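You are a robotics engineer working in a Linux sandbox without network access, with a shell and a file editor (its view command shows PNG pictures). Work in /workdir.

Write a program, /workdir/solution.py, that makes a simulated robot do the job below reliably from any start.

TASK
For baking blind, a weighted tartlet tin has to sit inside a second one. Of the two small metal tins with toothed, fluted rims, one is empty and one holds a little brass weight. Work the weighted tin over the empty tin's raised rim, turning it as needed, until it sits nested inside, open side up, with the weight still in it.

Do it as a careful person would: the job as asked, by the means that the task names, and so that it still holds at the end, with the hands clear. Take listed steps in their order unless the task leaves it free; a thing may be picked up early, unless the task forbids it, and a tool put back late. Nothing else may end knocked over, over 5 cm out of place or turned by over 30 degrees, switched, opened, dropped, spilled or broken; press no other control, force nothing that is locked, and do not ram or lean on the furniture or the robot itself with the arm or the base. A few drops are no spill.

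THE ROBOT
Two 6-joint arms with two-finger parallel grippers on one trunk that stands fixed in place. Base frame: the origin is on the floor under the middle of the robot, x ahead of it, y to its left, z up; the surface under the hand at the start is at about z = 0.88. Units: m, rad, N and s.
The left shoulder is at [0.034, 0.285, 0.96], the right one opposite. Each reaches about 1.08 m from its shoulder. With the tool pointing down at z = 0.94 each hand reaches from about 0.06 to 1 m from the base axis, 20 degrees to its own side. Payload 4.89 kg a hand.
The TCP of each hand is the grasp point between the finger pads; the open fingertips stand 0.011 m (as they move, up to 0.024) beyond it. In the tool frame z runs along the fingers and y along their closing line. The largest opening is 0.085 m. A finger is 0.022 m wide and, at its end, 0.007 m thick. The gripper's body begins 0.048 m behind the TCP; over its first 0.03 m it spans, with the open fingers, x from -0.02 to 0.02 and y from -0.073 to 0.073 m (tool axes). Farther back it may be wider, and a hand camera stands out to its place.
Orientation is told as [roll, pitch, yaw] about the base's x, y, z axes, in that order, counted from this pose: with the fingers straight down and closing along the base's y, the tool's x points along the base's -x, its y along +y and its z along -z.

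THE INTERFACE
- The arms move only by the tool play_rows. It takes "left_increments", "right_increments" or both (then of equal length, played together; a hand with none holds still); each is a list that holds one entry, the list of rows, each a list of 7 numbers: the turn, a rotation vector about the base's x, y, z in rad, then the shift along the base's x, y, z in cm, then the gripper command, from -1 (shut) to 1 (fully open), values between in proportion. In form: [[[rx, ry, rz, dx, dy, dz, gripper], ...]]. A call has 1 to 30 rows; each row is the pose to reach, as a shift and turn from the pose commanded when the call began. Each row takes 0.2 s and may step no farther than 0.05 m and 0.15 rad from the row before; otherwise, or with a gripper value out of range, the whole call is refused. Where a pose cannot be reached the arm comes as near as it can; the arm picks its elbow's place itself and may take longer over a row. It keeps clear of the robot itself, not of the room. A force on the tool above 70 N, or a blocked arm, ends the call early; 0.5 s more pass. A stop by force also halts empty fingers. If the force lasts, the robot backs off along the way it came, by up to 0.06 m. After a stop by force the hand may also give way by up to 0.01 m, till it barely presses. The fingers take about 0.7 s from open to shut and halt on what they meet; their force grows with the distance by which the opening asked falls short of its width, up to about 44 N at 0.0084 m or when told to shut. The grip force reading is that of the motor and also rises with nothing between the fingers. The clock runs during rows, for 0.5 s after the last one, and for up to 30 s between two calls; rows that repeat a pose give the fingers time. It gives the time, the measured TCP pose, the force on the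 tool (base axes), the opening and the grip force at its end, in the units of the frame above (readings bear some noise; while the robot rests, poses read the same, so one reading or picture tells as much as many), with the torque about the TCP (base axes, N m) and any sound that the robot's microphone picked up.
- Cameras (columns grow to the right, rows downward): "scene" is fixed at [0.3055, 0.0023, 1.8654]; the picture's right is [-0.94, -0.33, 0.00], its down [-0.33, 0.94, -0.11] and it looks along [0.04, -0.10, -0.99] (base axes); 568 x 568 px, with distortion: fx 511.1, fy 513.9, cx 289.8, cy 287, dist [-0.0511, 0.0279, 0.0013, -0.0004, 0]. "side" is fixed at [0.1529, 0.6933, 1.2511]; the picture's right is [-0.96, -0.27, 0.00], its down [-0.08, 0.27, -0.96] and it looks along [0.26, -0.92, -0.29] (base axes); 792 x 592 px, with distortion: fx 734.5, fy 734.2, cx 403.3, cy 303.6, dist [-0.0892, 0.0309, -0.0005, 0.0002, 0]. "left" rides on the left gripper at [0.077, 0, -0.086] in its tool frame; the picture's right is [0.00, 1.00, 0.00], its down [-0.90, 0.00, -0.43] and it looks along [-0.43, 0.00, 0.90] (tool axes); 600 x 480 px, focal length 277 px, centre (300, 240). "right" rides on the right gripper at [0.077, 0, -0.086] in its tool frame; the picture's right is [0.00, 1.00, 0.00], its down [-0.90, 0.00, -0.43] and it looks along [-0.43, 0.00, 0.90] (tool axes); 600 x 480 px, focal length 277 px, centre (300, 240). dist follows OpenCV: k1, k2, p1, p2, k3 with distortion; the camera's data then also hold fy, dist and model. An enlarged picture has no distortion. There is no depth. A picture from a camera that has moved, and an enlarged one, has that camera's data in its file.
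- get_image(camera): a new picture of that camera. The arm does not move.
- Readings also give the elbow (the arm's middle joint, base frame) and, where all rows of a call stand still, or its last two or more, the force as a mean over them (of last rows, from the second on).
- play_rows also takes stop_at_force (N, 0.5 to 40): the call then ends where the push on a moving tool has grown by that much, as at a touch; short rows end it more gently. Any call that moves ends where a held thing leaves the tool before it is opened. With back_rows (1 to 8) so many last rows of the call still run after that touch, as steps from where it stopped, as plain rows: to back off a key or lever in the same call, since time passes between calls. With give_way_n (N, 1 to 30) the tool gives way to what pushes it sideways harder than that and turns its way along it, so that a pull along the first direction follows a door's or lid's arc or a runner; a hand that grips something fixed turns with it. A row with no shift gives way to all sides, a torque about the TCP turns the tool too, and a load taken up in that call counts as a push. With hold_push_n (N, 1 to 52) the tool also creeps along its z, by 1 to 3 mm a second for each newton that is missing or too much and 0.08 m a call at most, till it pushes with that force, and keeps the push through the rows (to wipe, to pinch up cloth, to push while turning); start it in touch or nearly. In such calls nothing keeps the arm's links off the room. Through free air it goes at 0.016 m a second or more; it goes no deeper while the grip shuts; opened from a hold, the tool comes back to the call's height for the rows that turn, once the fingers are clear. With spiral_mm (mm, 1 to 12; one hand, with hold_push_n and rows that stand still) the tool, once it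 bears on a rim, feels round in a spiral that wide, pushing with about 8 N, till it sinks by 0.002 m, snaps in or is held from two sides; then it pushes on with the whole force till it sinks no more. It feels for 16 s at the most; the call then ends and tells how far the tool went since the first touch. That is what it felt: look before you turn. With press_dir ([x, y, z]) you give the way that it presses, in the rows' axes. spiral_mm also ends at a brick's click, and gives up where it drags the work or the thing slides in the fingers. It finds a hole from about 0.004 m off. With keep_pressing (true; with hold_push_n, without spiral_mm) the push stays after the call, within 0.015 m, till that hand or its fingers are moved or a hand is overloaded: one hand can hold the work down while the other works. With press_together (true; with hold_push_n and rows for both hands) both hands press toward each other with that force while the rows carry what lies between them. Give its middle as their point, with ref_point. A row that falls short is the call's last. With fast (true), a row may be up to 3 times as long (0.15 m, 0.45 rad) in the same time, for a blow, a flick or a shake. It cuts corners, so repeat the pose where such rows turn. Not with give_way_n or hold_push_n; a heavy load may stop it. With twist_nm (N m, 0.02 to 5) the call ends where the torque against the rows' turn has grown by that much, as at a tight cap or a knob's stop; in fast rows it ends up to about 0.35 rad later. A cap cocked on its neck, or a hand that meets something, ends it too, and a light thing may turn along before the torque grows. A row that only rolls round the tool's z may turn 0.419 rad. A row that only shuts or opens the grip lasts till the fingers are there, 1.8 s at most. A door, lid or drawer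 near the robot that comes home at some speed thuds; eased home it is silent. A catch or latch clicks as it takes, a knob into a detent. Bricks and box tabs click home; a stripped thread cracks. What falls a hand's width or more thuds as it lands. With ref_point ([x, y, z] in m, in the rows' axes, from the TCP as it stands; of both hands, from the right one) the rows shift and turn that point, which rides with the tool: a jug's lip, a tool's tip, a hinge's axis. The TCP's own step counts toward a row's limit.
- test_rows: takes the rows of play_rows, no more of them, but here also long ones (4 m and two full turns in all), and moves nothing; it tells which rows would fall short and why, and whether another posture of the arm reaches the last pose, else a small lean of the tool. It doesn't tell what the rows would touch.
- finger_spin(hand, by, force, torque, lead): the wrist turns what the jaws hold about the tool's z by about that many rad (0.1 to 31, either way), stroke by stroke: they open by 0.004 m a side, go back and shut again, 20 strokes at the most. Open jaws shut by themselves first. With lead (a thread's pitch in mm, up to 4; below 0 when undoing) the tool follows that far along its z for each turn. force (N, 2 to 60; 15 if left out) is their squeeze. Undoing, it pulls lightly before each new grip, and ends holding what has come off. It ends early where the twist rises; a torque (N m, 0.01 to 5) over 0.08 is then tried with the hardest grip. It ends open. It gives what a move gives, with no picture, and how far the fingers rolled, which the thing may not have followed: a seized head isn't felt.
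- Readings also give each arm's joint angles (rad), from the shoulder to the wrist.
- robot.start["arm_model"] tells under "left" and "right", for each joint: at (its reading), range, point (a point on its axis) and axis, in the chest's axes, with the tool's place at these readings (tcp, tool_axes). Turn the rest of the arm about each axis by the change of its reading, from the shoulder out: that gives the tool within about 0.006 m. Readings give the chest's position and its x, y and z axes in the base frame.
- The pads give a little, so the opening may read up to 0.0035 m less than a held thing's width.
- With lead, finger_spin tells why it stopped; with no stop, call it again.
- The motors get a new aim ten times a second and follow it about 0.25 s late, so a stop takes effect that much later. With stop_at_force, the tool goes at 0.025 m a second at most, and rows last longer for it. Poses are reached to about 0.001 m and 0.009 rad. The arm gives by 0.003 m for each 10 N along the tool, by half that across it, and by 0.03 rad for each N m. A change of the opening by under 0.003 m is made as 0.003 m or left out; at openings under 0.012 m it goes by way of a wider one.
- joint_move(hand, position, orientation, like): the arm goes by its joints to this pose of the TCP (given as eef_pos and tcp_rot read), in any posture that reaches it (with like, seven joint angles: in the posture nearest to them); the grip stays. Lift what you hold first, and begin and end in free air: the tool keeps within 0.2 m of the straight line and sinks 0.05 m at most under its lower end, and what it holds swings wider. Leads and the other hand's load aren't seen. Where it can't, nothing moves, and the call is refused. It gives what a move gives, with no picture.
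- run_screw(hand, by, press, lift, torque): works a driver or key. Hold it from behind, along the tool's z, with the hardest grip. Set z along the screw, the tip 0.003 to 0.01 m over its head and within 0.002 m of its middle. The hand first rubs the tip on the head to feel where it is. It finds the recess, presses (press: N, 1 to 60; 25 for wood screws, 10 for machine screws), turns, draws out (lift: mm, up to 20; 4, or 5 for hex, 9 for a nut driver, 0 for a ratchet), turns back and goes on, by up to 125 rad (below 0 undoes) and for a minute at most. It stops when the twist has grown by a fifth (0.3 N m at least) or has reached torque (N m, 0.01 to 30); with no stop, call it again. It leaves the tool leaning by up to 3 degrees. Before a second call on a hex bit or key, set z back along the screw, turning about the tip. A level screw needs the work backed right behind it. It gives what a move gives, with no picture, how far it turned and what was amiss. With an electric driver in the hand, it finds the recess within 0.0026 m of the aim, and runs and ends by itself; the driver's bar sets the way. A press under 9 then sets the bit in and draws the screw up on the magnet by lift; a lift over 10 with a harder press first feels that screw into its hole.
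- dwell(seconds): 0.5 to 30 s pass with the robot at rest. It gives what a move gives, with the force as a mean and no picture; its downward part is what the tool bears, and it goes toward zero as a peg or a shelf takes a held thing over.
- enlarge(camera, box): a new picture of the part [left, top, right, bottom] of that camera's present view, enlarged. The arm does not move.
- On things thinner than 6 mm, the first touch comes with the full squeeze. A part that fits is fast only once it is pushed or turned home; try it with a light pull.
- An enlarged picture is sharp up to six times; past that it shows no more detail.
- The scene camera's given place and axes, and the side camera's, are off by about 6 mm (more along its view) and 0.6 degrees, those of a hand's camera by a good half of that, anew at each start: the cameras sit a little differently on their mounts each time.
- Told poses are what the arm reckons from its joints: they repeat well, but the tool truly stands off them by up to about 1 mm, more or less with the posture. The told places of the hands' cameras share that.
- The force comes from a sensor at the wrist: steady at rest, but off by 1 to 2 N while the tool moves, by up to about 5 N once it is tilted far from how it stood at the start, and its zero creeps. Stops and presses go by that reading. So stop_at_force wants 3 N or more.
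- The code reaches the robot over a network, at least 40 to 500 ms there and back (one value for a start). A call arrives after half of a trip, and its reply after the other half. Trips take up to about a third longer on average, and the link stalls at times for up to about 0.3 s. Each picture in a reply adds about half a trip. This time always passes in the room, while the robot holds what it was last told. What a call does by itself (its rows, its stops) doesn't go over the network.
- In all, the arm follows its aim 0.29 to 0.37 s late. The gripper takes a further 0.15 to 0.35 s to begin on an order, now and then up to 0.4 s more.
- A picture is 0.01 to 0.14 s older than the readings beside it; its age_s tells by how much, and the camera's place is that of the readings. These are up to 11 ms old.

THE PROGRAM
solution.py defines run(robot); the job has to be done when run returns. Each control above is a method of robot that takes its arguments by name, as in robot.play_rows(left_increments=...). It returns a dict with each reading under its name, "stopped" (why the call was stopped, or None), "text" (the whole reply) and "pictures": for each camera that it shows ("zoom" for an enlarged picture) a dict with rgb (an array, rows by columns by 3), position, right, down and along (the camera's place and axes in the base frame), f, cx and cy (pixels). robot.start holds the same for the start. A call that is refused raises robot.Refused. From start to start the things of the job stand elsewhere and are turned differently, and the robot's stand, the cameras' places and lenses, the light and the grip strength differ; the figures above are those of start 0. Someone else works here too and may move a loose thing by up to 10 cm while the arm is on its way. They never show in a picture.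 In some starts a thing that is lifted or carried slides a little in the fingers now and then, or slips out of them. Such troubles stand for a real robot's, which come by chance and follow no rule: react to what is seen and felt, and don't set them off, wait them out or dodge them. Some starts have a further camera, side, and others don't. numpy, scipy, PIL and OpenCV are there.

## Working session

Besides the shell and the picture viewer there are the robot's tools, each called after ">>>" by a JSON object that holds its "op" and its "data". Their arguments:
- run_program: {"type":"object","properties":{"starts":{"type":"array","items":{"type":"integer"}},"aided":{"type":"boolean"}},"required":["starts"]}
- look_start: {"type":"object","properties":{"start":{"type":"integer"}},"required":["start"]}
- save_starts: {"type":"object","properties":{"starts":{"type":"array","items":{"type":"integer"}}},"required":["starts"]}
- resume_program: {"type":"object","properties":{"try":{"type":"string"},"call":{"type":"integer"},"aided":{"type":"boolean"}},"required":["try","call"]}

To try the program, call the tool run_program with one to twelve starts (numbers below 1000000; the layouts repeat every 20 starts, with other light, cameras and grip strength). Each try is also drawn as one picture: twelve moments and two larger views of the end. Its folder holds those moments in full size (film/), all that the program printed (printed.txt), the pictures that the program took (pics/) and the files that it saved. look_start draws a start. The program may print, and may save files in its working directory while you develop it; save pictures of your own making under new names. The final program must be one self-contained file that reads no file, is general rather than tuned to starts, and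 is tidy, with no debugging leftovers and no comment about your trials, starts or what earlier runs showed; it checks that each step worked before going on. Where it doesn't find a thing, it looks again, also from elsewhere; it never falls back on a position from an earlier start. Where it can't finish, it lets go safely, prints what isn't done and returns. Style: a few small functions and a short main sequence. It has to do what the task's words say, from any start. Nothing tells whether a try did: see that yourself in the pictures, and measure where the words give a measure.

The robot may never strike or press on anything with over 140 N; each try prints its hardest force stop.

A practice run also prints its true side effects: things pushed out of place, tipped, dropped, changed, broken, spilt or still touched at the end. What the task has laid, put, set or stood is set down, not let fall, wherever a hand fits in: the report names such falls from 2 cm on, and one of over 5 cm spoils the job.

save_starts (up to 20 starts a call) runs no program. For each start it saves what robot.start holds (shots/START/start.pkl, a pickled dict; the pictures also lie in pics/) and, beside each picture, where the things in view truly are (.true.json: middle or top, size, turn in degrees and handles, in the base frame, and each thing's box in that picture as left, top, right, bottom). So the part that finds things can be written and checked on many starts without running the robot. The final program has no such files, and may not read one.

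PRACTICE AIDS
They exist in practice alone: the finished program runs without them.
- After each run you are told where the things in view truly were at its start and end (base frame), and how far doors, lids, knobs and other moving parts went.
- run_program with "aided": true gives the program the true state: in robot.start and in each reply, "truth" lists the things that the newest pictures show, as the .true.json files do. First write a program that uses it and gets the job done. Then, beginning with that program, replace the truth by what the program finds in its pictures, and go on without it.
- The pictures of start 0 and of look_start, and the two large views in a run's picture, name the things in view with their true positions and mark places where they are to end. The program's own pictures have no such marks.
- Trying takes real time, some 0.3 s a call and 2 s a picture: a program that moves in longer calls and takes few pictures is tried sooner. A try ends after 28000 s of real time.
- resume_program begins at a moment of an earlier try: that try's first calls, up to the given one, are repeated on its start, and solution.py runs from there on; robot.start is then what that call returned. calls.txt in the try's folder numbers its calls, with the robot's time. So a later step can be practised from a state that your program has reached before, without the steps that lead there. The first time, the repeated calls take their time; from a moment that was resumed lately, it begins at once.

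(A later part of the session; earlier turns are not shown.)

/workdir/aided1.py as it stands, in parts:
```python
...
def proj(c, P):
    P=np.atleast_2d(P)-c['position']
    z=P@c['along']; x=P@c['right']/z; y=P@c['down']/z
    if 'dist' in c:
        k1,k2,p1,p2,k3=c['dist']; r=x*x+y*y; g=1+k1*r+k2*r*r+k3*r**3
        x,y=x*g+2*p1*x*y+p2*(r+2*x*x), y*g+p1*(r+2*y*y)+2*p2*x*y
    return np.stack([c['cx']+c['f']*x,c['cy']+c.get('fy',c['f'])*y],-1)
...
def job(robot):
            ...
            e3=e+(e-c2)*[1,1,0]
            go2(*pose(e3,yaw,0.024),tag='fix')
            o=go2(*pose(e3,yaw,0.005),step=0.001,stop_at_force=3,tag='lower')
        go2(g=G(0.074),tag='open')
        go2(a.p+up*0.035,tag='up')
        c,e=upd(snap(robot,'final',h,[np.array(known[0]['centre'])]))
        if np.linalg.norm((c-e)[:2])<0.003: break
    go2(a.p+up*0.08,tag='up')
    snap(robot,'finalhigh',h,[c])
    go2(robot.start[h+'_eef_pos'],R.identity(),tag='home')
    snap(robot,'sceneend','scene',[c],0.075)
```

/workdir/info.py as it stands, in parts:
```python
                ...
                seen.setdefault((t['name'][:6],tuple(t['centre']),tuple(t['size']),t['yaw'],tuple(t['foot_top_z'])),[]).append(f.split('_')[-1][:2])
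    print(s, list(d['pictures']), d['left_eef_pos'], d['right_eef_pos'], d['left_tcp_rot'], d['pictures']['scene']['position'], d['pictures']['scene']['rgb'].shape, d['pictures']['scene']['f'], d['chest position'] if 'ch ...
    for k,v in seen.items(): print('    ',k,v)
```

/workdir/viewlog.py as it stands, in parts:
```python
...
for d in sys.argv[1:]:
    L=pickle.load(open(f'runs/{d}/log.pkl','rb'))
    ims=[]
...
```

View /workdir/v/m.png

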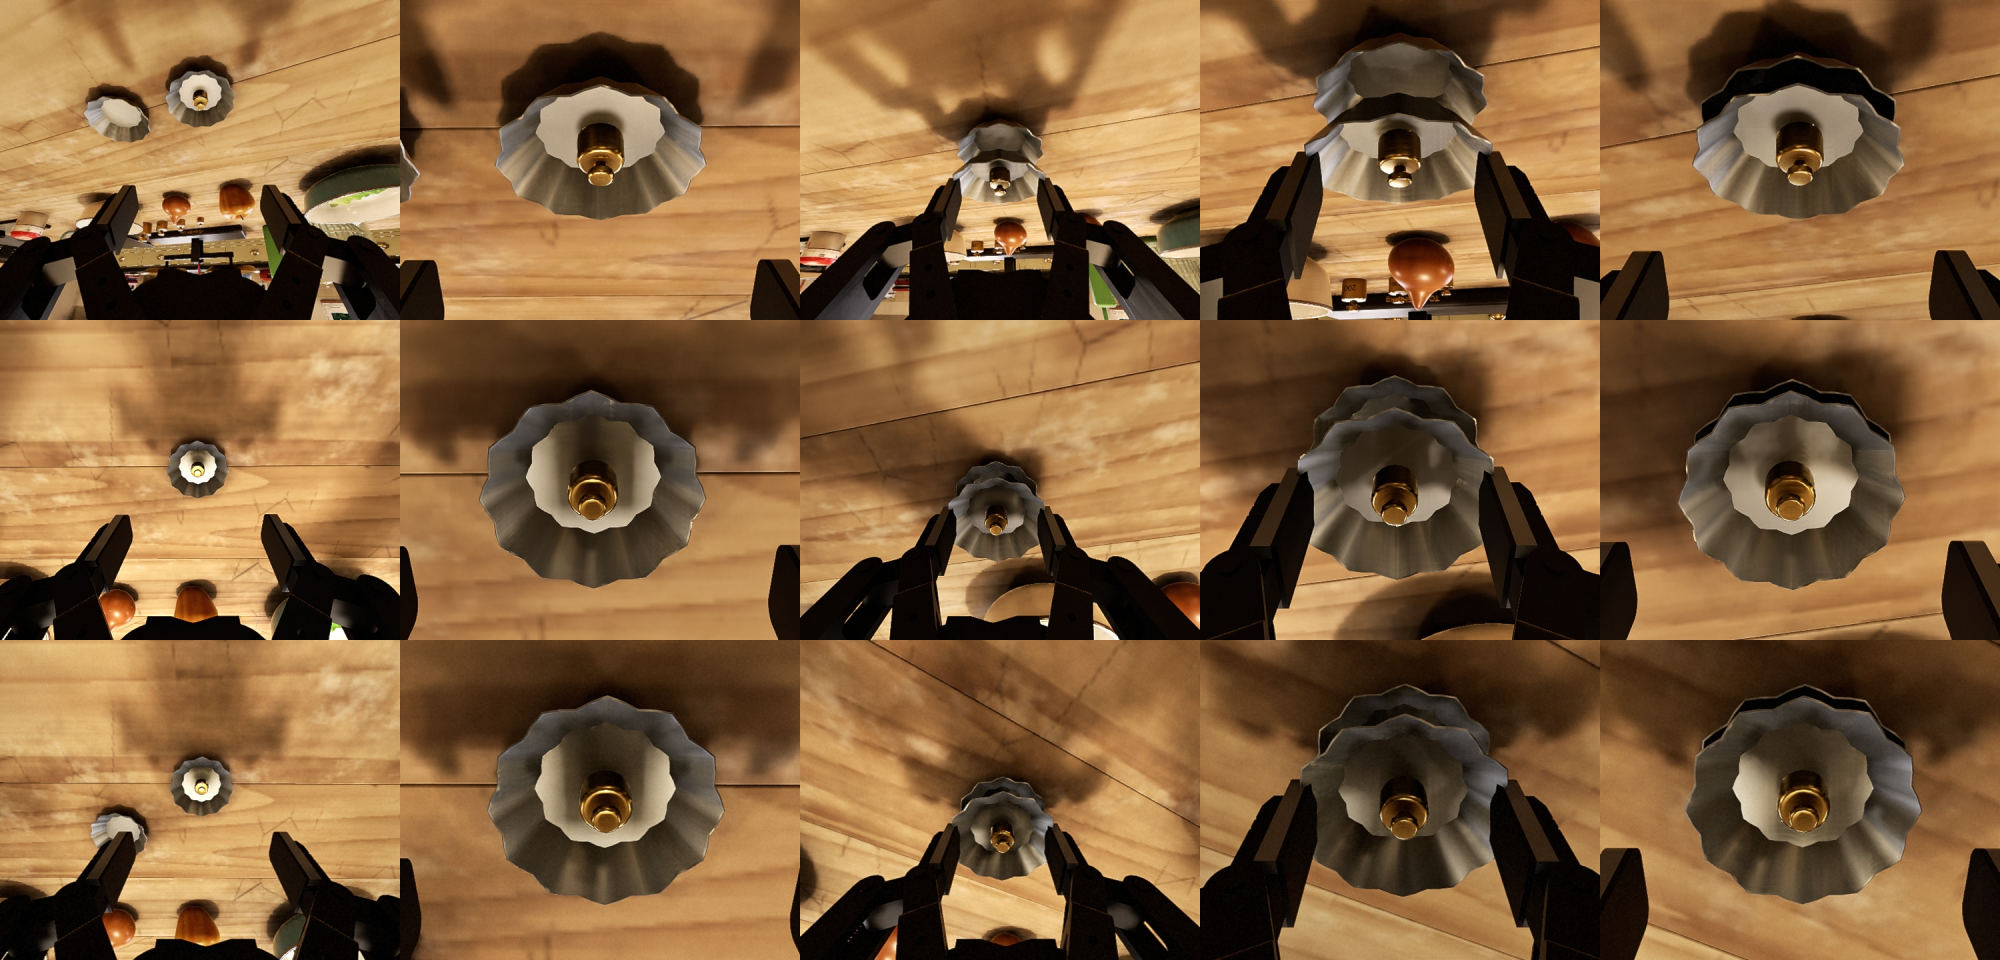

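```bash
cd /workdir; cat > vis.py <<'E'
from dataclasses import dataclass

import cv2
import numpy as np
from scipy.ndimage import map_coordinates
from scipy.optimize import minimize

TABLE = 0.88
TIN_HEIGHT = 0.018
RIM_RADIUS = 0.0318
TOOTH = 0.00125
PITCH = np.radians(30)
UP = np.array([0.0, 0.0, 1.0])


@dataclass
class Rim:
    centre: np.ndarray
    phase: float
    score: float
    brass: float


def project(pic, points):
    rel = np.asarray(points) - pic["position"]
    depth = np.maximum(rel @ pic["along"], 1e-3)
    x, y = rel @ pic["right"] / depth, rel @ pic["down"] / depth
    k1, k2, p1, p2, k3 = pic.get("dist", np.zeros(5))
    r2 = np.minimum(x * x + y * y, 1.0)
    gain = 1 + r2 * (k1 + r2 * (k2 + r2 * k3))
    u = x * gain + 2 * p1 * x * y + p2 * (r2 + 2 * x * x)
    v = y * gain + 2 * p2 * x * y + p1 * (r2 + 2 * y * y)
    return np.stack([pic["cx"] + pic["f"] * u, pic["cy"] + pic.get("fy", pic["f"]) * v], -1)


class TopView:
    """A picture redrawn on the level plane through centre: columns along x, rows along y."""

    def __init__(self, pic, centre, half, cell):
        self.eye, self.centre, self.cell = pic["position"], np.asarray(centre), cell
        self.n = int(half / cell)
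        x, y = np.meshgrid(*[np.arange(-self.n, self.n + 1) * cell] * 2)
        self.points = self.centre + np.dstack([x, y, 0 * x])
        pixels = project(pic, self.points).astype(np.float32)
        self.seen = ((pixels > 1) & (pixels < np.array(pic["rgb"].shape[1::-1]) - 2)).all(-1)
        rgb = cv2.GaussianBlur(pic["rgb"].astype(np.float32), (0, 0), 0.6)
        logs = np.log(cv2.remap(rgb, pixels, None, cv2.INTER_LINEAR, borderMode=cv2.BORDER_REPLICATE) + 10)
        self.light, self.warmth = logs.mean(-1), logs[..., 0] - logs[..., 2]

    def cells(self, points):
        rays = points - self.eye
        hits = self.eye + rays * (self.centre[2] - self.eye[2]) / rays[..., 2:]
        return (hits - self.centre)[..., :2] / self.cell + self.n

    def edges(self):
        """Edge strength (0 to 1) and doubled direction, as complex numbers."""
        field, power = 0, 0
        for layer in (self.light, 1.5 * self.warmth):
            gy, gx = np.gradient(cv2.GaussianBlur(layer, (0, 0), 0.9))
            field, power = field + (gx + 1j * gy) ** 2, power + gx * gx + gy * gy
        field = field / (power + NOISE ** 2) * self.seen
        return np.dstack([field.real, field.imag]).astype(np.float32)

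NOISE = 0.025

def outline(centre, phase, slope=(0, 0)):
    angle = (np.arange(384) + 0.5) * PITCH / 32
    radius = RIM_RADIUS + TOOTH * (np.abs(4 * (angle / PITCH % 1) - 2) - 1)
    flat = radius[:, None] * np.stack([np.cos(angle + phase), np.sin(angle + phase)], -1)
    return centre + np.column_stack([flat, flat @ slope])


def trace(view, *pose):
    cells = view.cells(outline(*pose))
    step = np.roll(cells, -1, 0) - np.roll(cells, 1, 0)
    double = 2 * np.arctan2(step[:, 0], -step[:, 1])
    return cells, np.stack([np.cos(double), np.sin(double)], -1)


def agreement(view, edges, *pose):
    cells, normals = trace(view, *pose)
    return sum(map_coordinates(edges[..., k], cells.T[::-1], order=1) * normals[:, k] for k in (0, 1))


def fit_rim(pic, guess, slack=0.015, rise=0.012, hidden_by=None, tilt=False):
    view = TopView(pic, guess, 0.04 + slack, 0.0003)
    edges = view.edges()
    if hidden_by is not None:
        cover = np.int32([view.cells(outline(hidden_by.centre, hidden_by.phase)).round()])
        cv2.fillPoly(edges, cover, 0)
        cv2.polylines(edges, cover, True, 0, 9)
    coarse = cv2.GaussianBlur(edges, (0, 0), 1.2)[::2, ::2].copy()
    best = (-np.inf,)
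    drop = view.eye[2] - guess[2]
    for dz in np.linspace(-rise, rise, 2 * int(rise / drop / 0.015 + 0.5) + 1) if rise / drop > 0.0075 else [0]:
        lift = lambda p: p + (view.eye - p) * dz / drop
        for phase in np.arange(8) * PITCH / 8:
            cells, normals = trace(view, lift(view.centre), phase)
            spots = np.round((cells - view.n) / 2).astype(int)
            m = np.abs(spots).max()
            stamp = np.zeros((2 * m + 1, 2 * m + 1, 2), np.float32)
            np.add.at(stamp, (spots[:, 1] + m, spots[:, 0] + m), normals)
            _, top, _, (col, row) = cv2.minMaxLoc(cv2.matchTemplate(coarse, stamp, cv2.TM_CCORR))
            if top > best[0]:
                best = (top, lift(view.points[2 * (row + m), 2 * (col + m)]), phase)
    _, centre, phase = best
    axes = np.array([[0.0005, 0, 0], [0, 0.0005, 0], (view.eye - centre) * 0.012])
    pose = lambda q: (centre + q[:3] @ axes, phase + 0.03 * q[3], 0.03 * q[4:] if tilt else (0, 0))
    n = 6 if tilt else 4
    fine = minimize(lambda q: -agreement(view, edges, *pose(q)).mean(), np.zeros(n), method="Nelder-Mead",
                    options={"initial_simplex": np.eye(n + 1, n), "xatol": 0.02, "fatol": 1e-4})
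    centre, phase, slope = pose(fine.x)
    inside = np.zeros(view.warmth.shape, np.uint8)
    cv2.fillPoly(inside, np.int32([view.cells(centre + 0.85 * (outline(centre, phase) - centre))]), 1)
    level = np.median(view.warmth[inside > 0])
    brass = ((view.warmth > level + 0.45) & (inside > 0)).sum() / inside.sum()
    r = Rim(centre, phase, -fine.fun, brass); r.slope = slope; r.level = level
    return r


def grey_rings(pic, centre, half, count):
    """Places where a grey ring of a tin's size lies on warmer ground, best first."""
    view = TopView(pic, centre, half, 0.002)
    x, y = np.meshgrid(*[np.arange(-21, 22) * view.cell] * 2)
    radius, sector = np.hypot(x, y), (np.arctan2(y, x) // (np.pi / 4)) % 8
    contrast = []
    for k in range(8):
        wall, ground = [(sector == k) & (radius > lo) & (radius < hi) for lo, hi in ((0.022, 0.030), (0.034, 0.042))]
        kernel = ground / ground.sum() - wall / wall.sum()
        contrast.append(np.minimum(cv2.filter2D(view.warmth, -1, kernel), 0.6))
    score = np.sort(contrast, 0)[1:6].mean(0) * view.seen
    rows, cols = np.nonzero((score == cv2.dilate(score, np.ones((25, 25)))) & (score > 0.05))
    order = np.argsort(-score[rows, cols])[:count]
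    return view.points[rows[order], cols[order]], score[rows[order], cols[order]]
E
cat > t_coarse.py <<'E'
import pickle,json,glob,time,sys
from vis import *
for d in sorted(glob.glob('shots/*'),key=lambda s:int(s[6:])):
    S=pickle.load(open(d+'/start.pkl','rb')); T=[np.array(t['centre']) for t in json.load(open(d+'/pics/000_scene.true.json'))['things'] if 'tart' in t['name']]
    t=time.time(); P,s=grey_rings(S['pictures']['scene'],[0.6,0,0.898],0.7,5); t=time.time()-t
    print(d[6:],' '.join(f"{b:.2f}/{min(np.linalg.norm((p-q)[:2]) for q in T)*1000:.0f}" for p,b in zip(P,s)),f'{t:.1f}s')
E
python3 t_coarse.py
cat > t_fit.py <<'E'
import pickle,glob,time,sys
from vis import *
rng=np.random.default_rng(0)
def rep(r,t):
    e=(r.centre-np.array(t['centre'])-[0,0,0.009])*1000
    return f"[{e[0]:.1f} {e[1]:.1f} {e[2]:.1f} a{(np.degrees(r.phase)-t['yaw']+15)%30-15:.1f} s{r.score:.2f} b{r.brass:.3f}]"
for d in sys.argv[1:]:
    L=pickle.load(open(f'runs/{d}/log.pkl','rb')); print(d); out=[]
    for tag,kind,c,T in L:
        if kind=='full' or tag in('finalhigh','held'): continue
        k=1 if tag=='overE' or kind=='zoom1' else 0
        g=np.array(T[k]['centre'])+[0,0,0.009]+rng.normal(0,0.002,3)
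        t0=time.time()
        r=fit_rim(c,g,slack=0.03 if 'scene' in tag else 0.02); s=tag+rep(r,T[k]); t0=time.time()-t0
        if tag in('hover','final'):
            r2=fit_rim(c,np.array(T[1]['centre'])+[0,0,0.009],hidden_by=r,slack=0.02); s+=rep(r2,T[1])
        out.append(s)
    print('  '+' '.join(out),f'{t0:.1f}s')
E
python3 t_fit.py 008_start{1,2,10,14,17}
```

```text
0 0.40/494 0.39/18 0.35/23 0.25/361 0.24/357 0.5s
1 0.38/7 0.33/9 0.31/890 0.28/856 0.24/1003 0.3s
2 0.37/12 0.36/13 0.24/186 0.23/289 0.23/363 0.3s
3 0.43/10 0.38/599 0.35/11 0.30/435 0.24/479 0.3s
4 0.39/3 0.34/8 0.32/785 0.32/358 0.28/781 0.3s
5 0.37/19 0.31/16 0.21/447 0.21/250 0.20/306 0.4s
6 0.33/11 0.31/733 0.28/787 0.27/715 0.25/375 0.3s
7 0.37/15 0.31/16 0.19/332 0.19/402 0.19/374 0.4s
8 0.42/17 0.35/16 0.32/425 0.29/610 0.27/470 0.4s
9 0.34/15 0.30/17 0.21/556 0.19/433 0.19/556 0.3s
10 0.38/6 0.31/353 0.29/9 0.22/597 0.20/445 0.3s
11 0.38/3 0.36/6 0.30/629 0.26/552 0.26/404 0.4s
12 0.36/14 0.29/11 0.27/396 0.24/330 0.19/459 0.3s
13 0.34/13 0.32/9 0.27/470 0.25/248 0.23/454 0.3s
14 0.43/13 0.36/13 0.27/448 0.26/211 0.24/363 0.3s
15 0.39/5 0.32/3 0.24/444 0.20/452 0.20/437 0.4s
16 0.39/6 0.38/4 0.27/193 0.24/327 0.23/321 0.4s
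17 0.36/30 0.29/27 0.28/880 0.26/479 0.26/477 0.4s
18 0.39/17 0.36/18 0.26/471 0.25/201 0.22/381 0.4s
19 0.42/10 0.35/13 0.28/491 0.27/363 0.21/564 0.4s
008_start1
  scene[5.5 -3.6 24.5 a0.3 s0.96 b0.155] scene[4.1 -2.2 23.9 a0.6 s0.97 b0.000] overE[-0.4 -1.0 -5.0 a0.5 s0.96 b0.000] overW[-0.5 -0.7 -5.2 a0.3 s0.96 b0.084] pre[0.3 0.0 -7.6 a0.0 s0.95 b0.114] hover[1.5 0.8 -9.4 a-0.3 s0.75 b0.119][-0.5 -0.3 -7.4 a0.8 s0.60 b0.043] final[0.4 -0.5 -7.6 a0.2 s0.94 b0.098][1.8 0.2 -8.2 a0.6 s0.39 b0.160] sceneend[4.4 -1.8 26.4 a0.1 s0.96 b0.140] 0.2s
008_start2
  scene[-14.8 -10.1 21.4 a0.3 s0.96 b0.121] scene[-12.8 -2.4 16.6 a0.0 s0.96 b0.000] overE[-3.9 2.4 6.7 a-0.1 s0.96 b0.000] overW[-3.6 2.0 6.4 a0.1 s0.96 b0.053] pre[-3.8 2.2 4.2 a0.1 s0.96 b0.068] hover[-3.9 2.2 4.0 a0.7 s0.79 b0.066][-4.3 2.5 4.2 a-0.5 s0.40 b0.102] final[-3.8 2.6 4.2 a0.5 s0.96 b0.059][-5.3 2.8 8.3 a-0.6 s0.28 b0.077] sceneend[-12.9 -2.5 16.8 a0.6 s0.95 b0.088] 0.2s
008_start10
  scene[-4.4 2.1 26.3 a-0.6 s0.96 b0.056] scene[-7.9 5.2 27.2 a-0.9 s0.96 b0.000] overE[-6.2 0.7 9.7 a-0.6 s0.97 b0.000] overW[-5.8 0.5 9.0 a-0.3 s0.96 b0.054] pre[-6.0 1.1 7.5 a-0.3 s0.96 b0.070] hover[-5.7 -2.0 6.5 a0.2 s0.76 b0.067][-6.0 -2.2 7.3 a-1.2 s0.40 b0.103] final[-5.5 -2.0 7.0 a-0.3 s0.95 b0.076][-6.8 -2.6 10.9 a-0.7 s0.30 b0.086] sceneend[-6.0 4.7 22.7 a-0.5 s0.95 b0.063] 0.2s
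008_start14
  scene[-9.2 -14.8 25.0 a-0.1 s0.97 b0.128] scene[-12.2 -3.8 28.6 a0.1 s0.96 b0.000] overE[-0.6 -2.1 5.3 a0.1 s0.97 b0.000] overW[0.0 -2.2 4.7 a0.3 s0.96 b0.054] pre[-0.3 -2.4 2.8 a0.3 s0.96 b0.078] hover[-0.3 -2.5 1.7 a0.3 s0.77 b0.083][-1.5 -1.9 4.0 a0.2 s0.42 b0.121] final[-0.7 -2.7 3.1 a1.2 s0.94 b0.078][-2.0 -2.3 6.3 a-0.1 s0.31 b0.090] sceneend[-12.5 -3.9 28.8 a0.6 s0.93 b0.062] 0.2s
008_start17
  scene[-18.3 -15.3 15.6 a0.3 s0.96 b0.132] scene[-20.8 -8.8 16.7 a0.9 s0.97 b0.000] overE[0.9 -0.9 2.0 a0.4 s0.96 b0.000] overW[1.4 -1.1 2.0 a0.0 s0.96 b0.081] pre[1.6 -0.9 0.4 a-0.1 s0.95 b0.102] hover[1.5 -1.1 -1.5 a-0.3 s0.73 b0.114][0.7 -0.9 -0.2 a0.6 s0.60 b0.055] final[0.8 -1.1 -0.1 a-0.2 s0.93 b0.100][3.0 -0.1 -1.3 a0.3 s0.40 b0.158] sceneend[-20.5 -9.0 15.1 a0.5 s0.96 b0.084] 0.2s
```

```bash
cd /workdir; sed -i 's/^RIM_RADIUS = .*/RIM_RADIUS = 0.0325/; s/^TOOTH = .*/TOOTH = 0.0013/' vis.py
cat > t_fit2.py <<'E'
import pickle,glob,time,sys,collections
from vis import *
rng=np.random.default_rng(0)
S=collections.defaultdict(list)
for d in glob.glob('runs/008*'):
    L=pickle.load(open(f'{d}/log.pkl','rb'))
    if len(L)>22: L=L[:5]
    for tag,kind,c,T in L:
        if kind=='full': continue
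        k=1 if tag=='overE' or kind=='zoom1' else 0
        g=np.array(T[k]['centre'])+[0,0,0.009]
        r=fit_rim(c,g+rng.normal(0,0.002,3),slack=0.035 if 'scene' in tag else 0.02,tilt=True)
        row=[*(r.centre-g)*1000,*np.degrees(r.slope),r.score,r.brass*100,r.level]
        S[tag+str(k)].append(row)
        if tag in('hover','final'):
            g2=np.array(T[1]['centre'])+[0,0,0.009]
            r2=fit_rim(c,g2+(r.centre-g),hidden_by=r,slack=0.02,rise=0)
            S[tag+'low'].append([*((r2.centre-g2)-(r.centre-g))*1000,0,0,r2.score,0,0])
np.set_printoptions(precision=2,suppress=True,linewidth=200)
for k,v in S.items():
    v=np.array(v); print(k,len(v),'mean',v.mean(0)[:5],'sd',v.std(0)[:5],'min',v.min(0)[5:],'max',v.max(0)[5:])
E
python3 t_fit2.py
```

```text
scene0 12 mean [-7.67 -3.39  5.42  0.76  0.02] sd [6.87 6.77 6.91 0.53 1.34] min [0.96 5.14 0.21] max [ 0.97 15.49  0.48]
scene1 12 mean [-8.43 -1.12  5.39 -0.35 -0.02] sd [6.74 5.98 7.97 1.71 1.12] min [0.96 0.   0.1 ] max [0.97 0.1  0.31]
overE1 12 mean [-0.45  0.34  0.06 -0.1  -0.09] sd [2.88 1.83 3.85 0.39 0.37] min [0.95 0.   0.15] max [0.98 0.41 0.35]
overW0 9 mean [-0.11  0.55 -1.07  0.25 -0.02] sd [2.75 1.48 4.28 0.3  0.31] min [0.96 5.22 0.42] max [0.97 8.38 0.51]
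pre0 9 mean [-0.34  0.78 -1.44 -0.02  0.03] sd [2.78 1.56 4.31 0.13 0.29] min [0.95 6.76 0.42] max [ 0.96 11.37  0.53]
held0 9 mean [-0.17  0.84 -1.85 -0.01  0.07] sd [3.06 1.55 4.56 0.39 0.19] min [0.73 6.25 0.38] max [ 0.82 16.    0.53]
hover0 9 mean [ 0.2   0.25 -1.67 -0.23 -0.18] sd [3.03 1.7  4.65 0.35 0.37] min [0.74 6.41 0.39] max [ 0.79 11.85  0.53]
hoverlow 9 mean [-0.83 -0.08  0.52  0.    0.  ] sd [0.47 0.49 0.77 0.   0.  ] min [0.38 0.   0.  ] max [0.6 0.  0. ]
final0 9 mean [-0.13  0.12 -1.65  0.05 -0.23] sd [2.83 1.7  4.4  0.27 0.66] min [0.93 5.6  0.42] max [ 0.97 10.06  0.52]
finallow 9 mean [-0.6   0.24  1.82  0.    0.  ] sd [1.23 0.43 1.53 0.   0.  ] min [0.29 0.   0.  ] max [0.4 0.  0. ]
finalhigh0 9 mean [ 0.07  0.11 -1.03  0.07 -0.1 ] sd [2.91 1.77 4.43 0.25 0.9 ] min [0.95 5.56 0.28] max [0.97 7.81 0.49]
sceneend0 9 mean [-7.43 -2.43 -0.66  1.37 -1.46] sd [7.07 5.71 3.71 1.31 1.82] min [0.94 6.32 0.24] max [ 0.96 13.92  0.38]
```

```bash
cd /workdir; cat > main.py <<'E'
"""Nest the tartlet tin that holds the brass weight in the empty one."""

from dataclasses import dataclass

import cv2
import numpy as np
from scipy.ndimage import map_coordinates
from scipy.optimize import minimize
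from scipy.spatial.transform import Rotation

UP = np.array([0.0, 0.0, 1.0])
TABLE = 0.88               # rough height of the worktop; the hand feels the exact one

TIN_HEIGHT = 0.018
RIM_RADIUS = 0.0325        # the teeth stand out from this by TOOTH
TOOTH = 0.0013
PITCH = np.radians(30)     # from tooth to tooth
NEST_RISE = 0.011          # a nested tin's rim lies this far over the outer tin's

OPEN = 0.085               # jaw openings
CLEAR = 0.076
SQUEEZE = 0.049
FLAT_GAP = (0.053, 0.061)  # the jaws lie flat on the rim at every second tooth

TIP_REACH = 0.0176         # fingertips beyond the TCP while they hold a tin
TIP_CORNER = 0.010         # half the width of a fingertip
GRIP_DEPTH = 0.0085        # fingertips under the rim: they must stay over the outer tin

CARRY = 0.026              # heights of the hold over a rim
NEAR = 0.035
HIGH = 0.09

ATTEMPTS = 6


class Trouble(Exception):
    """A step did not work."""


# ---------------------------------------------------------------- seeing

@dataclass
class Tin:
    centre: np.ndarray     # middle of the rim
    phase: float           # direction of one tooth
    tilt: np.ndarray       # rotation vector from level
    weighted: bool = False

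    def axes(self, yaw):
        return Rotation.from_rotvec(self.tilt) * level(yaw)

    def teeth_near(self, heading):
        """The directions of the two teeth next to a heading, the nearer first."""
        off = (self.phase - heading) % PITCH
        return [heading + turn for turn in sorted((off, off - PITCH), key=abs)]

    def outline(self, grow=0.0):
        angle = (np.arange(384) + 0.5) * PITCH / 32
        radius = RIM_RADIUS + grow + TOOTH * (np.abs(4 * (angle / PITCH % 1) - 2) - 1)
        flat = np.column_stack([radius * np.cos(angle), radius * np.sin(angle), 0 * angle])
        return self.centre + self.axes(self.phase).apply(flat)


def level(yaw):
    return Rotation.from_rotvec(yaw * UP)


def apart(a, b):
    return np.linalg.norm((a - b)[:2])


def project(pic, points):
    rel = points - pic["position"]
    depth = np.maximum(rel @ pic["along"], 1e-3)
    x, y = rel @ pic["right"] / depth, rel @ pic["down"] / depth
    k1, k2, p1, p2, k3 = pic.get("dist", np.zeros(5))
    r2 = np.minimum(x * x + y * y, 1.0)
    gain = 1 + r2 * (k1 + r2 * (k2 + r2 * k3))
    u = x * gain + 2 * p1 * x * y + p2 * (r2 + 2 * x * x)
    v = y * gain + 2 * p2 * x * y + p1 * (r2 + 2 * y * y)
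    return np.stack([pic["cx"] + pic["f"] * u, pic["cy"] + pic.get("fy", pic["f"]) * v], -1)


class TopView:
    """A picture redrawn on the level plane through centre: columns along x, rows along y."""

    def __init__(self, pic, centre, half, cell, cover=None):
        self.eye, self.centre, self.cell, self.n = pic["position"], centre, cell, int(half / cell)
        x, y = np.meshgrid(*[np.arange(-self.n, self.n + 1) * cell] * 2)
        self.points = centre + np.dstack([x, y, 0 * x])
        pixels = project(pic, self.points).astype(np.float32)
        self.seen = ((pixels > 1) & (pixels < np.array(pic["rgb"].shape[1::-1]) - 2)).all(-1)
        if cover:
            self.seen &= ~self.inside(cover.outline(0.0015))
        rgb = cv2.GaussianBlur(pic["rgb"].astype(np.float32), (0, 0), 0.6)
        logs = np.log(10 + cv2.remap(rgb, pixels, None, cv2.INTER_LINEAR, borderMode=cv2.BORDER_REPLICATE))
        self.warmth = logs[..., 0] - logs[..., 2]      # low on tin, high on wood and brass
        self.edges = self.edge_field([logs.mean(-1), 1.5 * self.warmth])

    def edge_field(self, layers):
        """Edges as vectors of length 0 to 1 at twice their angle, so that either contrast counts."""
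        slopes = [np.gradient(cv2.GaussianBlur(layer, (0, 0), 0.9)) for layer in layers]
        squares = np.array([(gx + 1j * gy) ** 2 for gy, gx in slopes])
        field = squares.sum(0) / (np.abs(squares).sum(0) + 0.025 ** 2) * self.seen
        return np.dstack([field.real, field.imag]).astype(np.float32)

    def cells(self, points):
        rays = points - self.eye
        hits = self.eye + rays * (self.centre[2] - self.eye[2]) / rays[:, 2:]
        return (hits - self.centre)[:, :2] / self.cell + self.n

    def inside(self, outline):
        blank = np.zeros(self.seen.shape, np.uint8)
        return cv2.fillPoly(blank, np.int32([self.cells(outline).round()]), 1) > 0

    def sample(self, layer, points):
        return map_coordinates(layer, self.cells(points).T[::-1], order=1)

    def normals(self, outline):
        step = np.gradient(self.cells(outline), axis=0)
        double = 2 * np.arctan2(step[:, 0], -step[:, 1])
        return np.column_stack([np.cos(double), np.sin(double)])

    def agreement(self, tin):
        """For each point of a tin's rim, how well an edge runs along it (up to 1)."""
        outline = tin.outline()
        normals = self.normals(outline)
        return sum(self.sample(self.edges[..., k], outline) * normals[:, k] for k in (0, 1))


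def grey_rings(pic, count=5):
    """The places that look most like a grey ring of a tin's size on warmer ground."""
    view = TopView(pic, np.array([0.6, 0, TABLE + TIN_HEIGHT]), 0.7, 0.002)
    x, y = np.meshgrid(*[np.arange(-21, 22) * view.cell] * 2)
    radius, sector = np.hypot(x, y), np.arctan2(y, x) // (np.pi / 4) % 8
    contrast = []
    for k in range(8):
        wall, ground = [(sector == k) & (abs(radius - r) < 0.004) for r in (0.026, 0.038)]
        contrast.append(cv2.filter2D(view.warmth, -1, ground / ground.sum() - wall / wall.sum()))
    score = np.sort(np.minimum(contrast, 0.6), 0)[1:6].mean(0) * view.seen
    peaks = (score == cv2.dilate(score, np.ones((25, 25)))) & (score > 0.05)
    return view.points[peaks][np.argsort(-score[peaks])[:count]]


def match_rim(view, tilt):
    """Slide the toothed outline over a view, at several heights and turns; give the best match."""
    edges = cv2.GaussianBlur(view.edges, (0, 0), 1.2)[::2, ::2].copy()
    steps = round(1 / (view.eye[2] - view.centre[2]))
    matches = []
    for nearer in np.arange(-steps, steps + 1) * 0.015:
        for phase in np.arange(8) * PITCH / 8:
            outline = Tin(view.centre + nearer * (view.eye - view.centre), phase, tilt).outline()
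            spots = np.round((view.cells(outline) - view.n) / 2).astype(int)
            m = np.abs(spots).max()
            stamp = np.zeros((2 * m + 1, 2 * m + 1, 2), np.float32)
            np.add.at(stamp, (spots[:, 1] + m, spots[:, 0] + m), view.normals(outline))
            _, score, _, (col, row) = cv2.minMaxLoc(cv2.matchTemplate(edges, stamp, cv2.TM_CCORR))
            spot = view.points[2 * (row + m), 2 * (col + m)]
            matches.append((score, Tin(spot + nearer * (view.eye - spot), phase, tilt)))
    return max(matches, key=lambda match: match[0])[1]


def refine_rim(view, tin, freedoms):
    """Fit the first so many of x, y, turn, distance and the two tilts."""
    def varied(q):
        q = np.pad(q, (0, 6 - len(q)))
        centre = tin.centre + 0.0005 * np.r_[q[:2], 0] + 0.012 * q[3] * (view.eye - tin.centre)
        return Tin(centre, tin.phase + 0.03 * q[2], tin.tilt + 0.03 * np.r_[q[4:], 0])

    options = {"initial_simplex": np.eye(freedoms + 1, freedoms), "xatol": 0.02, "fatol": 1e-4}
    return varied(minimize(lambda q: -view.agreement(varied(q)).mean(), np.zeros(freedoms),
                           method="Nelder-Mead", options=options).x)


def fit_tin(pic, spot, cover):
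    """The tin at a spot of a close picture, or None. It may lie partly under another tin, cover."""
    view = TopView(pic, spot, 0.062, 0.0003, cover)
    tin = refine_rim(view, match_rim(view, np.zeros(3)), 4 if cover else 6)
    shown = view.sample(view.seen.astype(float), tin.outline()) > 0.5
    bowl = view.warmth[view.inside(tin.outline(-0.002)) & view.seen]
    if shown.mean() < (0.2 if cover else 0.7) or not bowl.size:
        return None
    greyer = view.sample(view.warmth, tin.outline(0.0015)) - view.sample(view.warmth, tin.outline(-0.001))
    tin.weighted = not cover and np.mean(bowl > np.median(bowl) + 0.45) > 0.015
    DBG(f"fit {tin.centre.round(4)} ph{np.degrees(tin.phase) % 30:.1f} t{np.degrees(tin.tilt[:2]).round(1)} sh{shown.mean():.2f} s{view.agreement(tin)[shown].mean():.2f} g{np.median(greyer[shown]):.2f} b{np.mean(bowl > np.median(bowl) + 0.45):.3f} cov{bool(cover)}")
    return tin if view.agreement(tin)[shown].mean() > 0.6 and np.median(greyer[shown]) > 0.1 else None


class Camera:
    def __init__(self, robot, name):
        self.robot, self.name = robot, name

    def shift(self):
        """How far the camera truly stands from its told place."""
        return np.zeros(3)

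    def picture(self, box=None):
        if box is None:
            pic = self.robot.get_image(camera=self.name)["pictures"][self.name]
        else:
            pic = self.robot.enlarge(camera=self.name, box=box)["pictures"]["zoom"]
        return {**pic, "position": pic["position"] + self.shift()}

    def examine(self, pic, spot, cover):
        """The tin that an enlarged picture shows at a spot, or None."""
        pixels = project(pic, Tin(spot, 0, np.zeros(3)).outline(0.024))
        box = np.clip([pixels.min(0), pixels.max(0)], 0, pic["rgb"].shape[1::-1]).astype(int)
        if min(box[1] - box[0]) < 16:
            return None
        return fit_tin(self.picture(box.ravel().tolist()), spot, cover)

    def find(self, weighted, spot=None, cover=None):
        """The weighted or the empty tin, or None. Looks at the spot first, then everywhere in view."""
        pic = self.picture()

        def spots():
            if spot is not None:
                yield spot
            yield from grey_rings(pic)

        tins = (self.examine(pic, each, cover) for each in spots())
        return next((tin for tin in tins if tin and tin.weighted == weighted), None)


# ---------------------------------------------------------------- moving

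class Hand(Camera):
    """An arm with its camera. Poses are those of the hold: the middle of a rim in the jaws."""

    def __init__(self, robot, name):
        super().__init__(robot, name)
        self.reading = robot.start
        self.base = np.add(robot.start["chest position"], robot.start["arm_model"][name]["point"][0])
        self.opening = OPEN
        self.mount_error = np.zeros(3)
        self.calibrated = False
        self.heading = 0.0
        self.picked_at = None
        self.lean(0.0)

    @property
    def tcp(self):
        return np.array(self.reading[f"{self.name}_eef_pos"])

    @property
    def tool(self):
        return Rotation.from_euler("xyz", self.reading[f"{self.name}_tcp_rot"])

    @property
    def axes(self):
        return self.tool * self.tool_in_hold.inv()

    @property
    def centre(self):
        return self.tcp - self.axes.apply(self.tcp_in_hold)

    @property
    def holding(self):
        return self.opening == SQUEEZE and self.reading[f"{self.name}_finger_gap"] > FLAT_GAP[0]

    def shift(self):
        return self.tool.apply(self.mount_error)

    def lean(self, angle):
        """Plan the hold with the fingers pointing outward by an angle, which lengthens the reach."""
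        corner = TIP_CORNER * np.sin(angle)
        self.tool_in_hold = Rotation.from_euler("y", -angle)
        self.tcp_in_hold = np.array([-corner, 0, TIP_REACH * np.cos(angle) + corner - GRIP_DEPTH])

    def adopt(self, tin):
        """Take the hold to be where the held tin is seen."""
        axes = tin.axes(tin.teeth_near(self.axes.as_euler("xyz")[2])[0])
        self.tool_in_hold = axes.inv() * self.tool
        self.tcp_in_hold = axes.inv().apply(self.tcp - tin.centre)

    def way_to(self, centre, axes):
        turn = axes * self.tool_in_hold * self.tool.inv()
        return np.r_[turn.as_rotvec(), centre + axes.apply(self.tcp_in_hold) - self.tcp]

    def rows(self, ways):
        jaws = 2 * self.opening / OPEN - 1
        return {f"{self.name}_increments": [[np.r_[way[:3], 100 * way[3:], jaws].tolist() for way in ways]]}

    def reaches(self, poses):
        reply = self.robot.test_rows(**self.rows([self.way_to(*pose) for pose in poses]))
        return "fall short" not in reply["text"]

    def play(self, ways, **options):
        self.reading = self.robot.play_rows(**self.rows(ways), **options)
        return self.reading["stopped"]

    def move(self, centre, axes=None, step=0.035):
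        axes = self.axes if axes is None else axes
        way = self.way_to(centre, axes)
        count = min(30, 1 + int(max(np.linalg.norm(way[:3]) / 0.12, np.linalg.norm(way[3:]) / step)))
        stopped = self.play(np.outer(np.arange(1, count + 1) / count, way))
        if stopped or np.linalg.norm(self.centre - centre) > 0.005:
            raise Trouble(stopped or f"the {self.name} hand fell short")

    def lower(self, height, step=0.0015):
        """Go gently down to a height; tell whether something was touched on the way."""
        way = np.r_[np.zeros(5), height - self.centre[2]]
        count = min(30, 1 + int(abs(way[5]) / step))
        return bool(self.play(np.outer(np.arange(1, count + 1) / count, way), stop_at_force=3))

    def jaws(self, opening):
        self.opening = opening
        self.play([np.zeros(6)])
        return self.reading[f"{self.name}_finger_gap"]

    def park(self):
        """Go up and out to this arm's side, clear of the other arm and of the scene camera's view."""
        self.lean(0.0)
        self.move(np.array([0.45, self.base[1], TABLE + 0.28]), level(0.0))


# ---------------------------------------------------------------- the job

def name(weighted):
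    return "the weighted tin" if weighted else "the empty tin"


def search(scene, hands, weighted):
    """Find a tin with the scene camera, or else by looking over the worktop with the hands."""
    tin = scene.find(weighted)
    for hand in hands:
        for x in (0.35, 0.55, 0.75):
            if tin is None:
                hand.move(np.array([x, 0.3 * hand.base[1], TABLE + 0.25]))
                tin = hand.find(weighted)
                hand.park()
    if tin is None:
        raise Trouble(f"{name(weighted)} is not to be seen")
    return tin


def choose_hand(hands, tins):
    """The hand that reaches both tins, set to the least lean that this takes."""
    def farthest(hand):
        return max((tin.centre - hand.base for tin in tins), key=np.linalg.norm)

    for hand in sorted(hands, key=lambda hand: (not hand.calibrated, np.linalg.norm(farthest(hand)))):
        hand.heading = np.arctan2(farthest(hand)[1], farthest(hand)[0])
        poses = [(tin.centre + height * UP, level(hand.heading + turn))
                 for tin in tins for turn in (-1.2 * PITCH, 1.2 * PITCH) for height in (HIGH + 0.02, -0.02)]
        for angle in np.radians([0, 15, 25, 35, 45]):
            hand.lean(angle)
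            if hand.reaches(poses):
                DBG(f"hand {hand.name} lean {np.degrees(angle):.0f} heading {np.degrees(hand.heading):.0f}")
                return hand
    raise Trouble("neither hand reaches both tins")


def see_weighted(hand, spot):
    tin = hand.find(True, spot)
    if tin is None:
        raise Trouble("the hand's camera does not show the tin with the weight in it")
    return tin


def approach(hand, tin, tooth=0):
    """Bring the open jaws just over the weighted tin, square to a tooth, following it if it is moved."""
    for _ in range(4):
        axes = tin.axes(tin.teeth_near(hand.heading)[tooth])
        if apart(hand.centre, tin.centre) > 0.015:
            hand.move(np.r_[hand.centre[:2], tin.centre[2] + HIGH])
            hand.move(tin.centre + HIGH * UP, axes)
        hand.move(tin.centre + NEAR * UP, axes)
        before, tin = tin, see_weighted(hand, tin.centre)
        if apart(before.centre, tin.centre) < 0.002:
            return tin
    raise Trouble("the weighted tin does not stay in one place")


def calibrate(hand, tin):
    """Learn how the camera sits on the hand: turn about the standing tin, then feel the worktop beside it."""
    hand.mount_error = np.zeros(3)
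    equations, sights = [], []
    for turn in (PITCH, -PITCH, 0):
        hand.move(tin.centre + (HIGH - 0.01) * UP, level(hand.heading + turn))
        tin = see_weighted(hand, tin.centre)
        equations.append(np.hstack([np.eye(3, 2), -hand.tool.as_matrix()]))
        sights.append(tin.centre - (TABLE + TIN_HEIGHT) * UP)
    solution, misfit = np.linalg.lstsq(np.vstack(equations), np.hstack(sights), rcond=None)[:2]
    DBG(f"calib {solution.round(4)} misfit {np.sqrt(misfit.sum()):.4f}")
    if misfit.sum() > 0.003 ** 2:
        raise Trouble("the weighted tin moved between two looks")
    hand.mount_error = solution[2:]
    tin.centre += hand.shift()
    tin = approach(hand, tin)
    if not hand.lower(tin.centre[2] - 0.03, 0.002):
        raise Trouble("the fingers did not meet the worktop")
    DBG(f"touch {hand.centre[2] - tin.centre[2]:.4f}")
    rim = hand.centre[2] + TIN_HEIGHT - GRIP_DEPTH + 0.0087 * hand.tool.apply(UP)[2]
    if abs(rim - tin.centre[2]) > 0.01:
        raise Trouble("the fingers met something beside the weighted tin")
    hand.mount_error += hand.tool.inv().apply((rim - tin.centre[2]) * UP)
    hand.calibrated = True
    tin.centre[2] = rim
    hand.move(tin.centre + NEAR * UP)
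    return tin


def pick(hand, tin):
    """Take the weighted tin across its rim where the jaws lie flat, and lift it just over rim height."""
    tin = approach(hand, tin)
    for yaw in tin.teeth_near(hand.heading):
        hand.move(tin.centre + 0.012 * UP, tin.axes(yaw))
        if hand.lower(tin.centre[2]):
            raise Trouble("the fingers met something beside the weighted tin")
        if FLAT_GAP[0] < hand.jaws(SQUEEZE) < FLAT_GAP[1]:
            hand.picked_at = np.r_[tin.centre[:2], TABLE + TIN_HEIGHT]
            hand.move(hand.picked_at + CARRY * UP, step=0.008)
            return
        hand.jaws(OPEN)
    raise Trouble("the jaws found no firm hold on the rim")


def see_held(hand):
    tin = see_weighted(hand, hand.centre) if hand.holding else None
    if tin is None or np.linalg.norm(tin.centre - hand.centre) > 0.015:
        raise Trouble("the weighted tin has left the jaws")
    hand.adopt(tin)
    return tin


def hover(hand, scene, empty):
    """Carry the held tin until it is seen right over the empty one, tooth over tooth."""
    see_held(hand)
    for _ in range(5):
        hand.move(empty.centre + CARRY * UP, level(empty.teeth_near(hand.heading)[0]), step=0.02)
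        before = empty
        empty = hand.find(False, empty.centre, cover=see_held(hand))
        if empty and apart(before.centre, empty.centre) < 0.003:
            return empty
        if empty is None:
            hand.move(hand.picked_at + CARRY * UP, step=0.02)
            empty = hand.find(False, cover=see_held(hand)) or scene.find(False)
        if empty is None:
            raise Trouble("the empty tin is not to be seen")
    raise Trouble("the empty tin does not stay in one place")


def seat(hand, empty, yaw):
    """Lower the held tin into the empty one, rub it home under a light push, and give the height reached."""
    hand.move(empty.centre + (NEST_RISE + 0.005) * UP, level(yaw), step=0.005)
    if not hand.lower(empty.centre[2] + 0.005, 0.001) or not hand.holding:
        raise Trouble("the weighted tin did not come to rest in the empty one")
    beats, fade = np.arange(1, 17), np.r_[np.linspace(1, 0, 14), 0, 0]
    rub = np.column_stack([0 * beats, 0 * beats, 0.04 * np.sin(0.7 * beats),
                           0.0012 * np.sin(beats), 0.0012 * np.cos(beats), 0 * beats])
    hand.play(rub * fade[:, None], hold_push_n=5)
    DBG(f"seat yaw {np.degrees(yaw):.1f} {1000 * (hand.centre[2] - empty.centre[2]):.2f}")
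    return hand.centre[2]


def nest(hand, empty):
    """Seat the held tin at two neighbouring teeth and leave it where it sinks deeper."""
    first, second = empty.teeth_near(hand.heading)
    if seat(hand, empty, first) < seat(hand, empty, second):
        seat(hand, empty, first)
    hand.jaws(CLEAR)


def check_nested(hand, empty):
    goal = empty.centre + NEST_RISE * UP
    hand.move(hand.centre + NEAR * UP, step=0.012)
    tin = see_weighted(hand, goal)
    DBG(f"final {(1000 * (tin.centre - goal)).round(1)} tilt {np.degrees(np.linalg.norm(tin.tilt)):.1f}")
    if np.linalg.norm(tin.centre - goal) > 0.004 or np.linalg.norm(tin.tilt) > np.radians(4):
        raise Trouble("the weighted tin does not sit squarely in the empty one")


def withdraw(hand):
    """Set down a tin that is still held, open the jaws and take the hand away."""
    if hand.holding and hand.picked_at is not None:
        hand.move(np.r_[hand.centre[:2], hand.picked_at[2] + CARRY], step=0.008)
        hand.move(hand.picked_at + CARRY * UP, step=0.02)
        hand.lower(hand.picked_at[2] - 0.005)
    if hand.holding:
        hand.jaws(CLEAR)
    hand.picked_at = None
    if hand.centre[2] < TABLE + HIGH:
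        hand.move(np.r_[hand.centre[:2], TABLE + TIN_HEIGHT + HIGH], step=0.02)
    hand.opening = OPEN
    hand.park()


def attempt(scene, hands):
    weighted, empty = search(scene, hands, True), search(scene, hands, False)
    for tin in (weighted, empty):
        tin.centre[2] = TABLE + TIN_HEIGHT
    hand = choose_hand(hands, [weighted, empty])
    try:
        if hand.calibrated:
            hand.move(weighted.centre + HIGH * UP, level(hand.heading))
            weighted = see_weighted(hand, weighted.centre)
        else:
            weighted = calibrate(hand, weighted)
        pick(hand, weighted)
        empty = hover(hand, scene, empty)
        nest(hand, empty)
        check_nested(hand, empty)
    finally:
        withdraw(hand)


def run(robot):
    scene, hands = Camera(robot, "scene"), [Hand(robot, "left"), Hand(robot, "right")]
    for hand in hands:
        hand.park()
    for _ in range(ATTEMPTS):
        try:
            attempt(scene, hands)
            print("Done: the weighted tin sits nested in the empty one.")
            return
        except (Trouble, robot.Refused) as trouble:
            print(f"Trouble: {trouble}")
    print("Not done: the weighted tin is not nested in the empty one.")
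E
cat > devtail.py <<'E'


_run = run
_LOG = []
def DBG(s): _LOG.append('   ' + s)
class _Proxy:
    def __init__(s, r): s.r = r; s.start = r.start; s.Refused = r.Refused; s.n = 0; s.last = None
    def __getattr__(s, k):
        f = getattr(s.r, k)
        def g(**kw):
            o = f(**kw); s.n += 1
            line = f"{s.n} {k} {kw.get('camera','')}"
            if k == 'play_rows':
                h = 'left' if 'left_increments' in kw else 'right'
                line = f"{s.n} {h[0]} t{o['time_s']} {o[h+'_eef_pos']} r{np.degrees(o[h+'_tcp_rot']).round(0)} Fz{o[h+'_force'][2]} g{o[h+'_finger_gap']}/{o[h+'_grip_force']} {[a for a in kw if 'incr' not in a] or ''} {(o['stopped'] or '')[:110]}"
                ex = [l for l in o['text'].split('\n') if not l.startswith(('left', 'right', 'chest', 'time', 'stopped'))]
                if ex: line += f' EXTRA {ex}'
            if 'truth' in o:
                T = o['truth']; T = T['things'] if isinstance(T, dict) else T
                t = ' '.join(f"({t['centre'][0]*1000:.0f},{t['centre'][1]*1000:.0f},{t['centre'][2]*1000:.0f} y{t['yaw']:.0f} t{t['tilt']})" for t in T if 'tartlet' in t['name'] or 'twenty' in t['name'])
                if t != s.last: line += '\n      TRUE ' + t
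                s.last = t
            _LOG.append(line)
            return o
        return g
def run(robot):
    global print
    import builtins
    def print(s): _LOG.append('PRINT ' + s); builtins.print(s)
    try: _run(_Proxy(robot))
    finally: open('log.txt', 'w').write('\n'.join(_LOG) + '\n')
E
cat > build.sh <<'E'
#!/bin/bash
# dev: with logger; final: without
if [ "$1" = final ]; then grep -v '^ *DBG(' main.py > solution.py; else cat main.py devtail.py $2 > solution.py; fi
python3 -m py_compile solution.py
E
chmod +x build.sh; ./build.sh dev
```

```text
(no output)
```

>>> {"op": "run_program", "data": {"starts": [25,21], "aided": true}}

```text
start 25: the program ran to its end; ended at 88 s after 54 calls; force stops 0; side effects: none; picture: runs/009_start25/film.png
truly, at the start (base frame, m): fluted tartlet tin middle [0.4, 0.1, 0.889], turned 120.0 degrees; fluted tartlet tin middle [0.397, -0.142, 0.889], turned -175.0 degrees; lettuce leaf middle [0.638, 0.289, 0.912], turned 145.0 degrees; apple middle [0.633, 0.094, 0.909], turned 91.0 degrees; lettuce leaf middle [0.658, 0.299, 0.905], turned 120.0 degrees; salad bowl middle [0.66, 0.3, 0.91], turned 90.0 degrees; pudding basin middle [0.63, -0.19, 0.908], turned 90.0 degrees; twenty gram weight middle [0.4, 0.1, 0.893], turned 90.0 degrees; lettuce leaf middle [0.66, 0.3, 0.893], turned 90.0 degrees; onion middle [0.636, -0.034, 0.91], turned 90.0 degrees; dial middle [0.62, -0.45, 0.928], turned to 0.0 degrees (shut 0.0, open 355.0); sponge middle [0.565, 0.47, 0.895]; kitchen timer middle [0.62, -0.45, 0.897], turned -90.0 degrees; five hundred gram weight middle [0.8, -0.22, 0.906], turned -90.0 degrees; two hundred gram weight middle [0.8, -0.158, 0.899], turned -90.0 degrees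; rice jug middle [0.758, -0.43, 0.925], turned -180.0 degrees
truly, at the end (base frame, m): fluted tartlet tin middle [0.396, -0.143, 0.9], turned 95.0 degrees; fluted tartlet tin middle [0.396, -0.143, 0.889], turned 177.0 degrees; dial middle [0.62, -0.45, 0.928], turned to 0.0 degrees (shut 0.0, open 355.0); sponge middle [0.565, 0.47, 0.895]; kitchen timer middle [0.62, -0.45, 0.897], turned -90.0 degrees; churn crank middle [0.699, 0.571, 0.99], turned to -0.1 degrees (shut 0.0, open 360.0); lettuce leaf middle [0.638, 0.289, 0.912], turned 145.0 degrees; lettuce leaf middle [0.658, 0.299, 0.905], turned 120.0 degrees; salad bowl middle [0.66, 0.3, 0.91], turned 90.0 degrees; lettuce leaf middle [0.66, 0.3, 0.893], turned 90.0 degrees; butter churn middle [0.701, 0.58, 0.98], turned -90.0 degrees; twenty gram weight middle [0.395, -0.143, 0.904], turned 65.0 degrees; pudding basin middle [0.63, -0.19, 0.908], turned 90.0 degrees; nutcracker lever middle [0.67, -0.75, 1.122], turned to -95.0 degrees (shut -95.0, open 3.0); rice jug middle [0.758, -0.43, 0.925], turned -180.0 degrees
truly, parts that move: dial turns from 0 (shut) to 355 (open) degrees: 0 at the start, 0 to 0 on the way, 0 at the end; churn crank turns from 0 (shut) to 360 (open) degrees: -0.1 at the start, -0.1 to -0.1 on the way, -0.1 at the end; nutcracker lever turns from -95 (shut) to 3 (open) degrees: -95 at the start, -95 to -95 on the way, -95 at the end
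Done: the weighted tin sits nested in the empty one.

start 21: the program ran to its end; ended at 456 s after 284 calls; force stops 0; side effects: none; picture: runs/009_start21/film.png
truly, at the start (base frame, m): fluted tartlet tin middle [0.884, 0.035, 0.889], turned 165.0 degrees; fluted tartlet tin middle [0.947, -0.033, 0.889], turned -149.0 degrees; sponge middle [0.739, 0.414, 0.895]
truly, at the end (base frame, m): fluted tartlet tin middle [0.926, -0.019, 0.907], turned 152.0 degrees; fluted tartlet tin middle [0.948, -0.033, 0.889], turned -148.0 degrees; sponge middle [0.739, 0.414, 0.895]; butter churn middle [0.757, 0.587, 0.98], turned -45.0 degrees
truly, parts that move: churn crank turns from 0 (shut) to 360 (open) degrees: -0.1 at the start, -0.1 to -0.1 on the way, -0.1 at the end; coffee mill drawer slides from 0 (shut) to 78 (open) mm: 0 at the start, 0 to 0 on the way, 0 at the end
Trouble: the jaws found no firm hold on the rim
Trouble: stopped in row 4 (right hand): the held thing left the tool; the commanded pose is now the measured one
Trouble: the empty tin is not to be seen
Trouble: the empty tin is not to be seen
Trouble: the empty tin is not to be seen
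Trouble: the empty tin is not to be seen
Not done: the weighted tin is not nested in the empty one.
```

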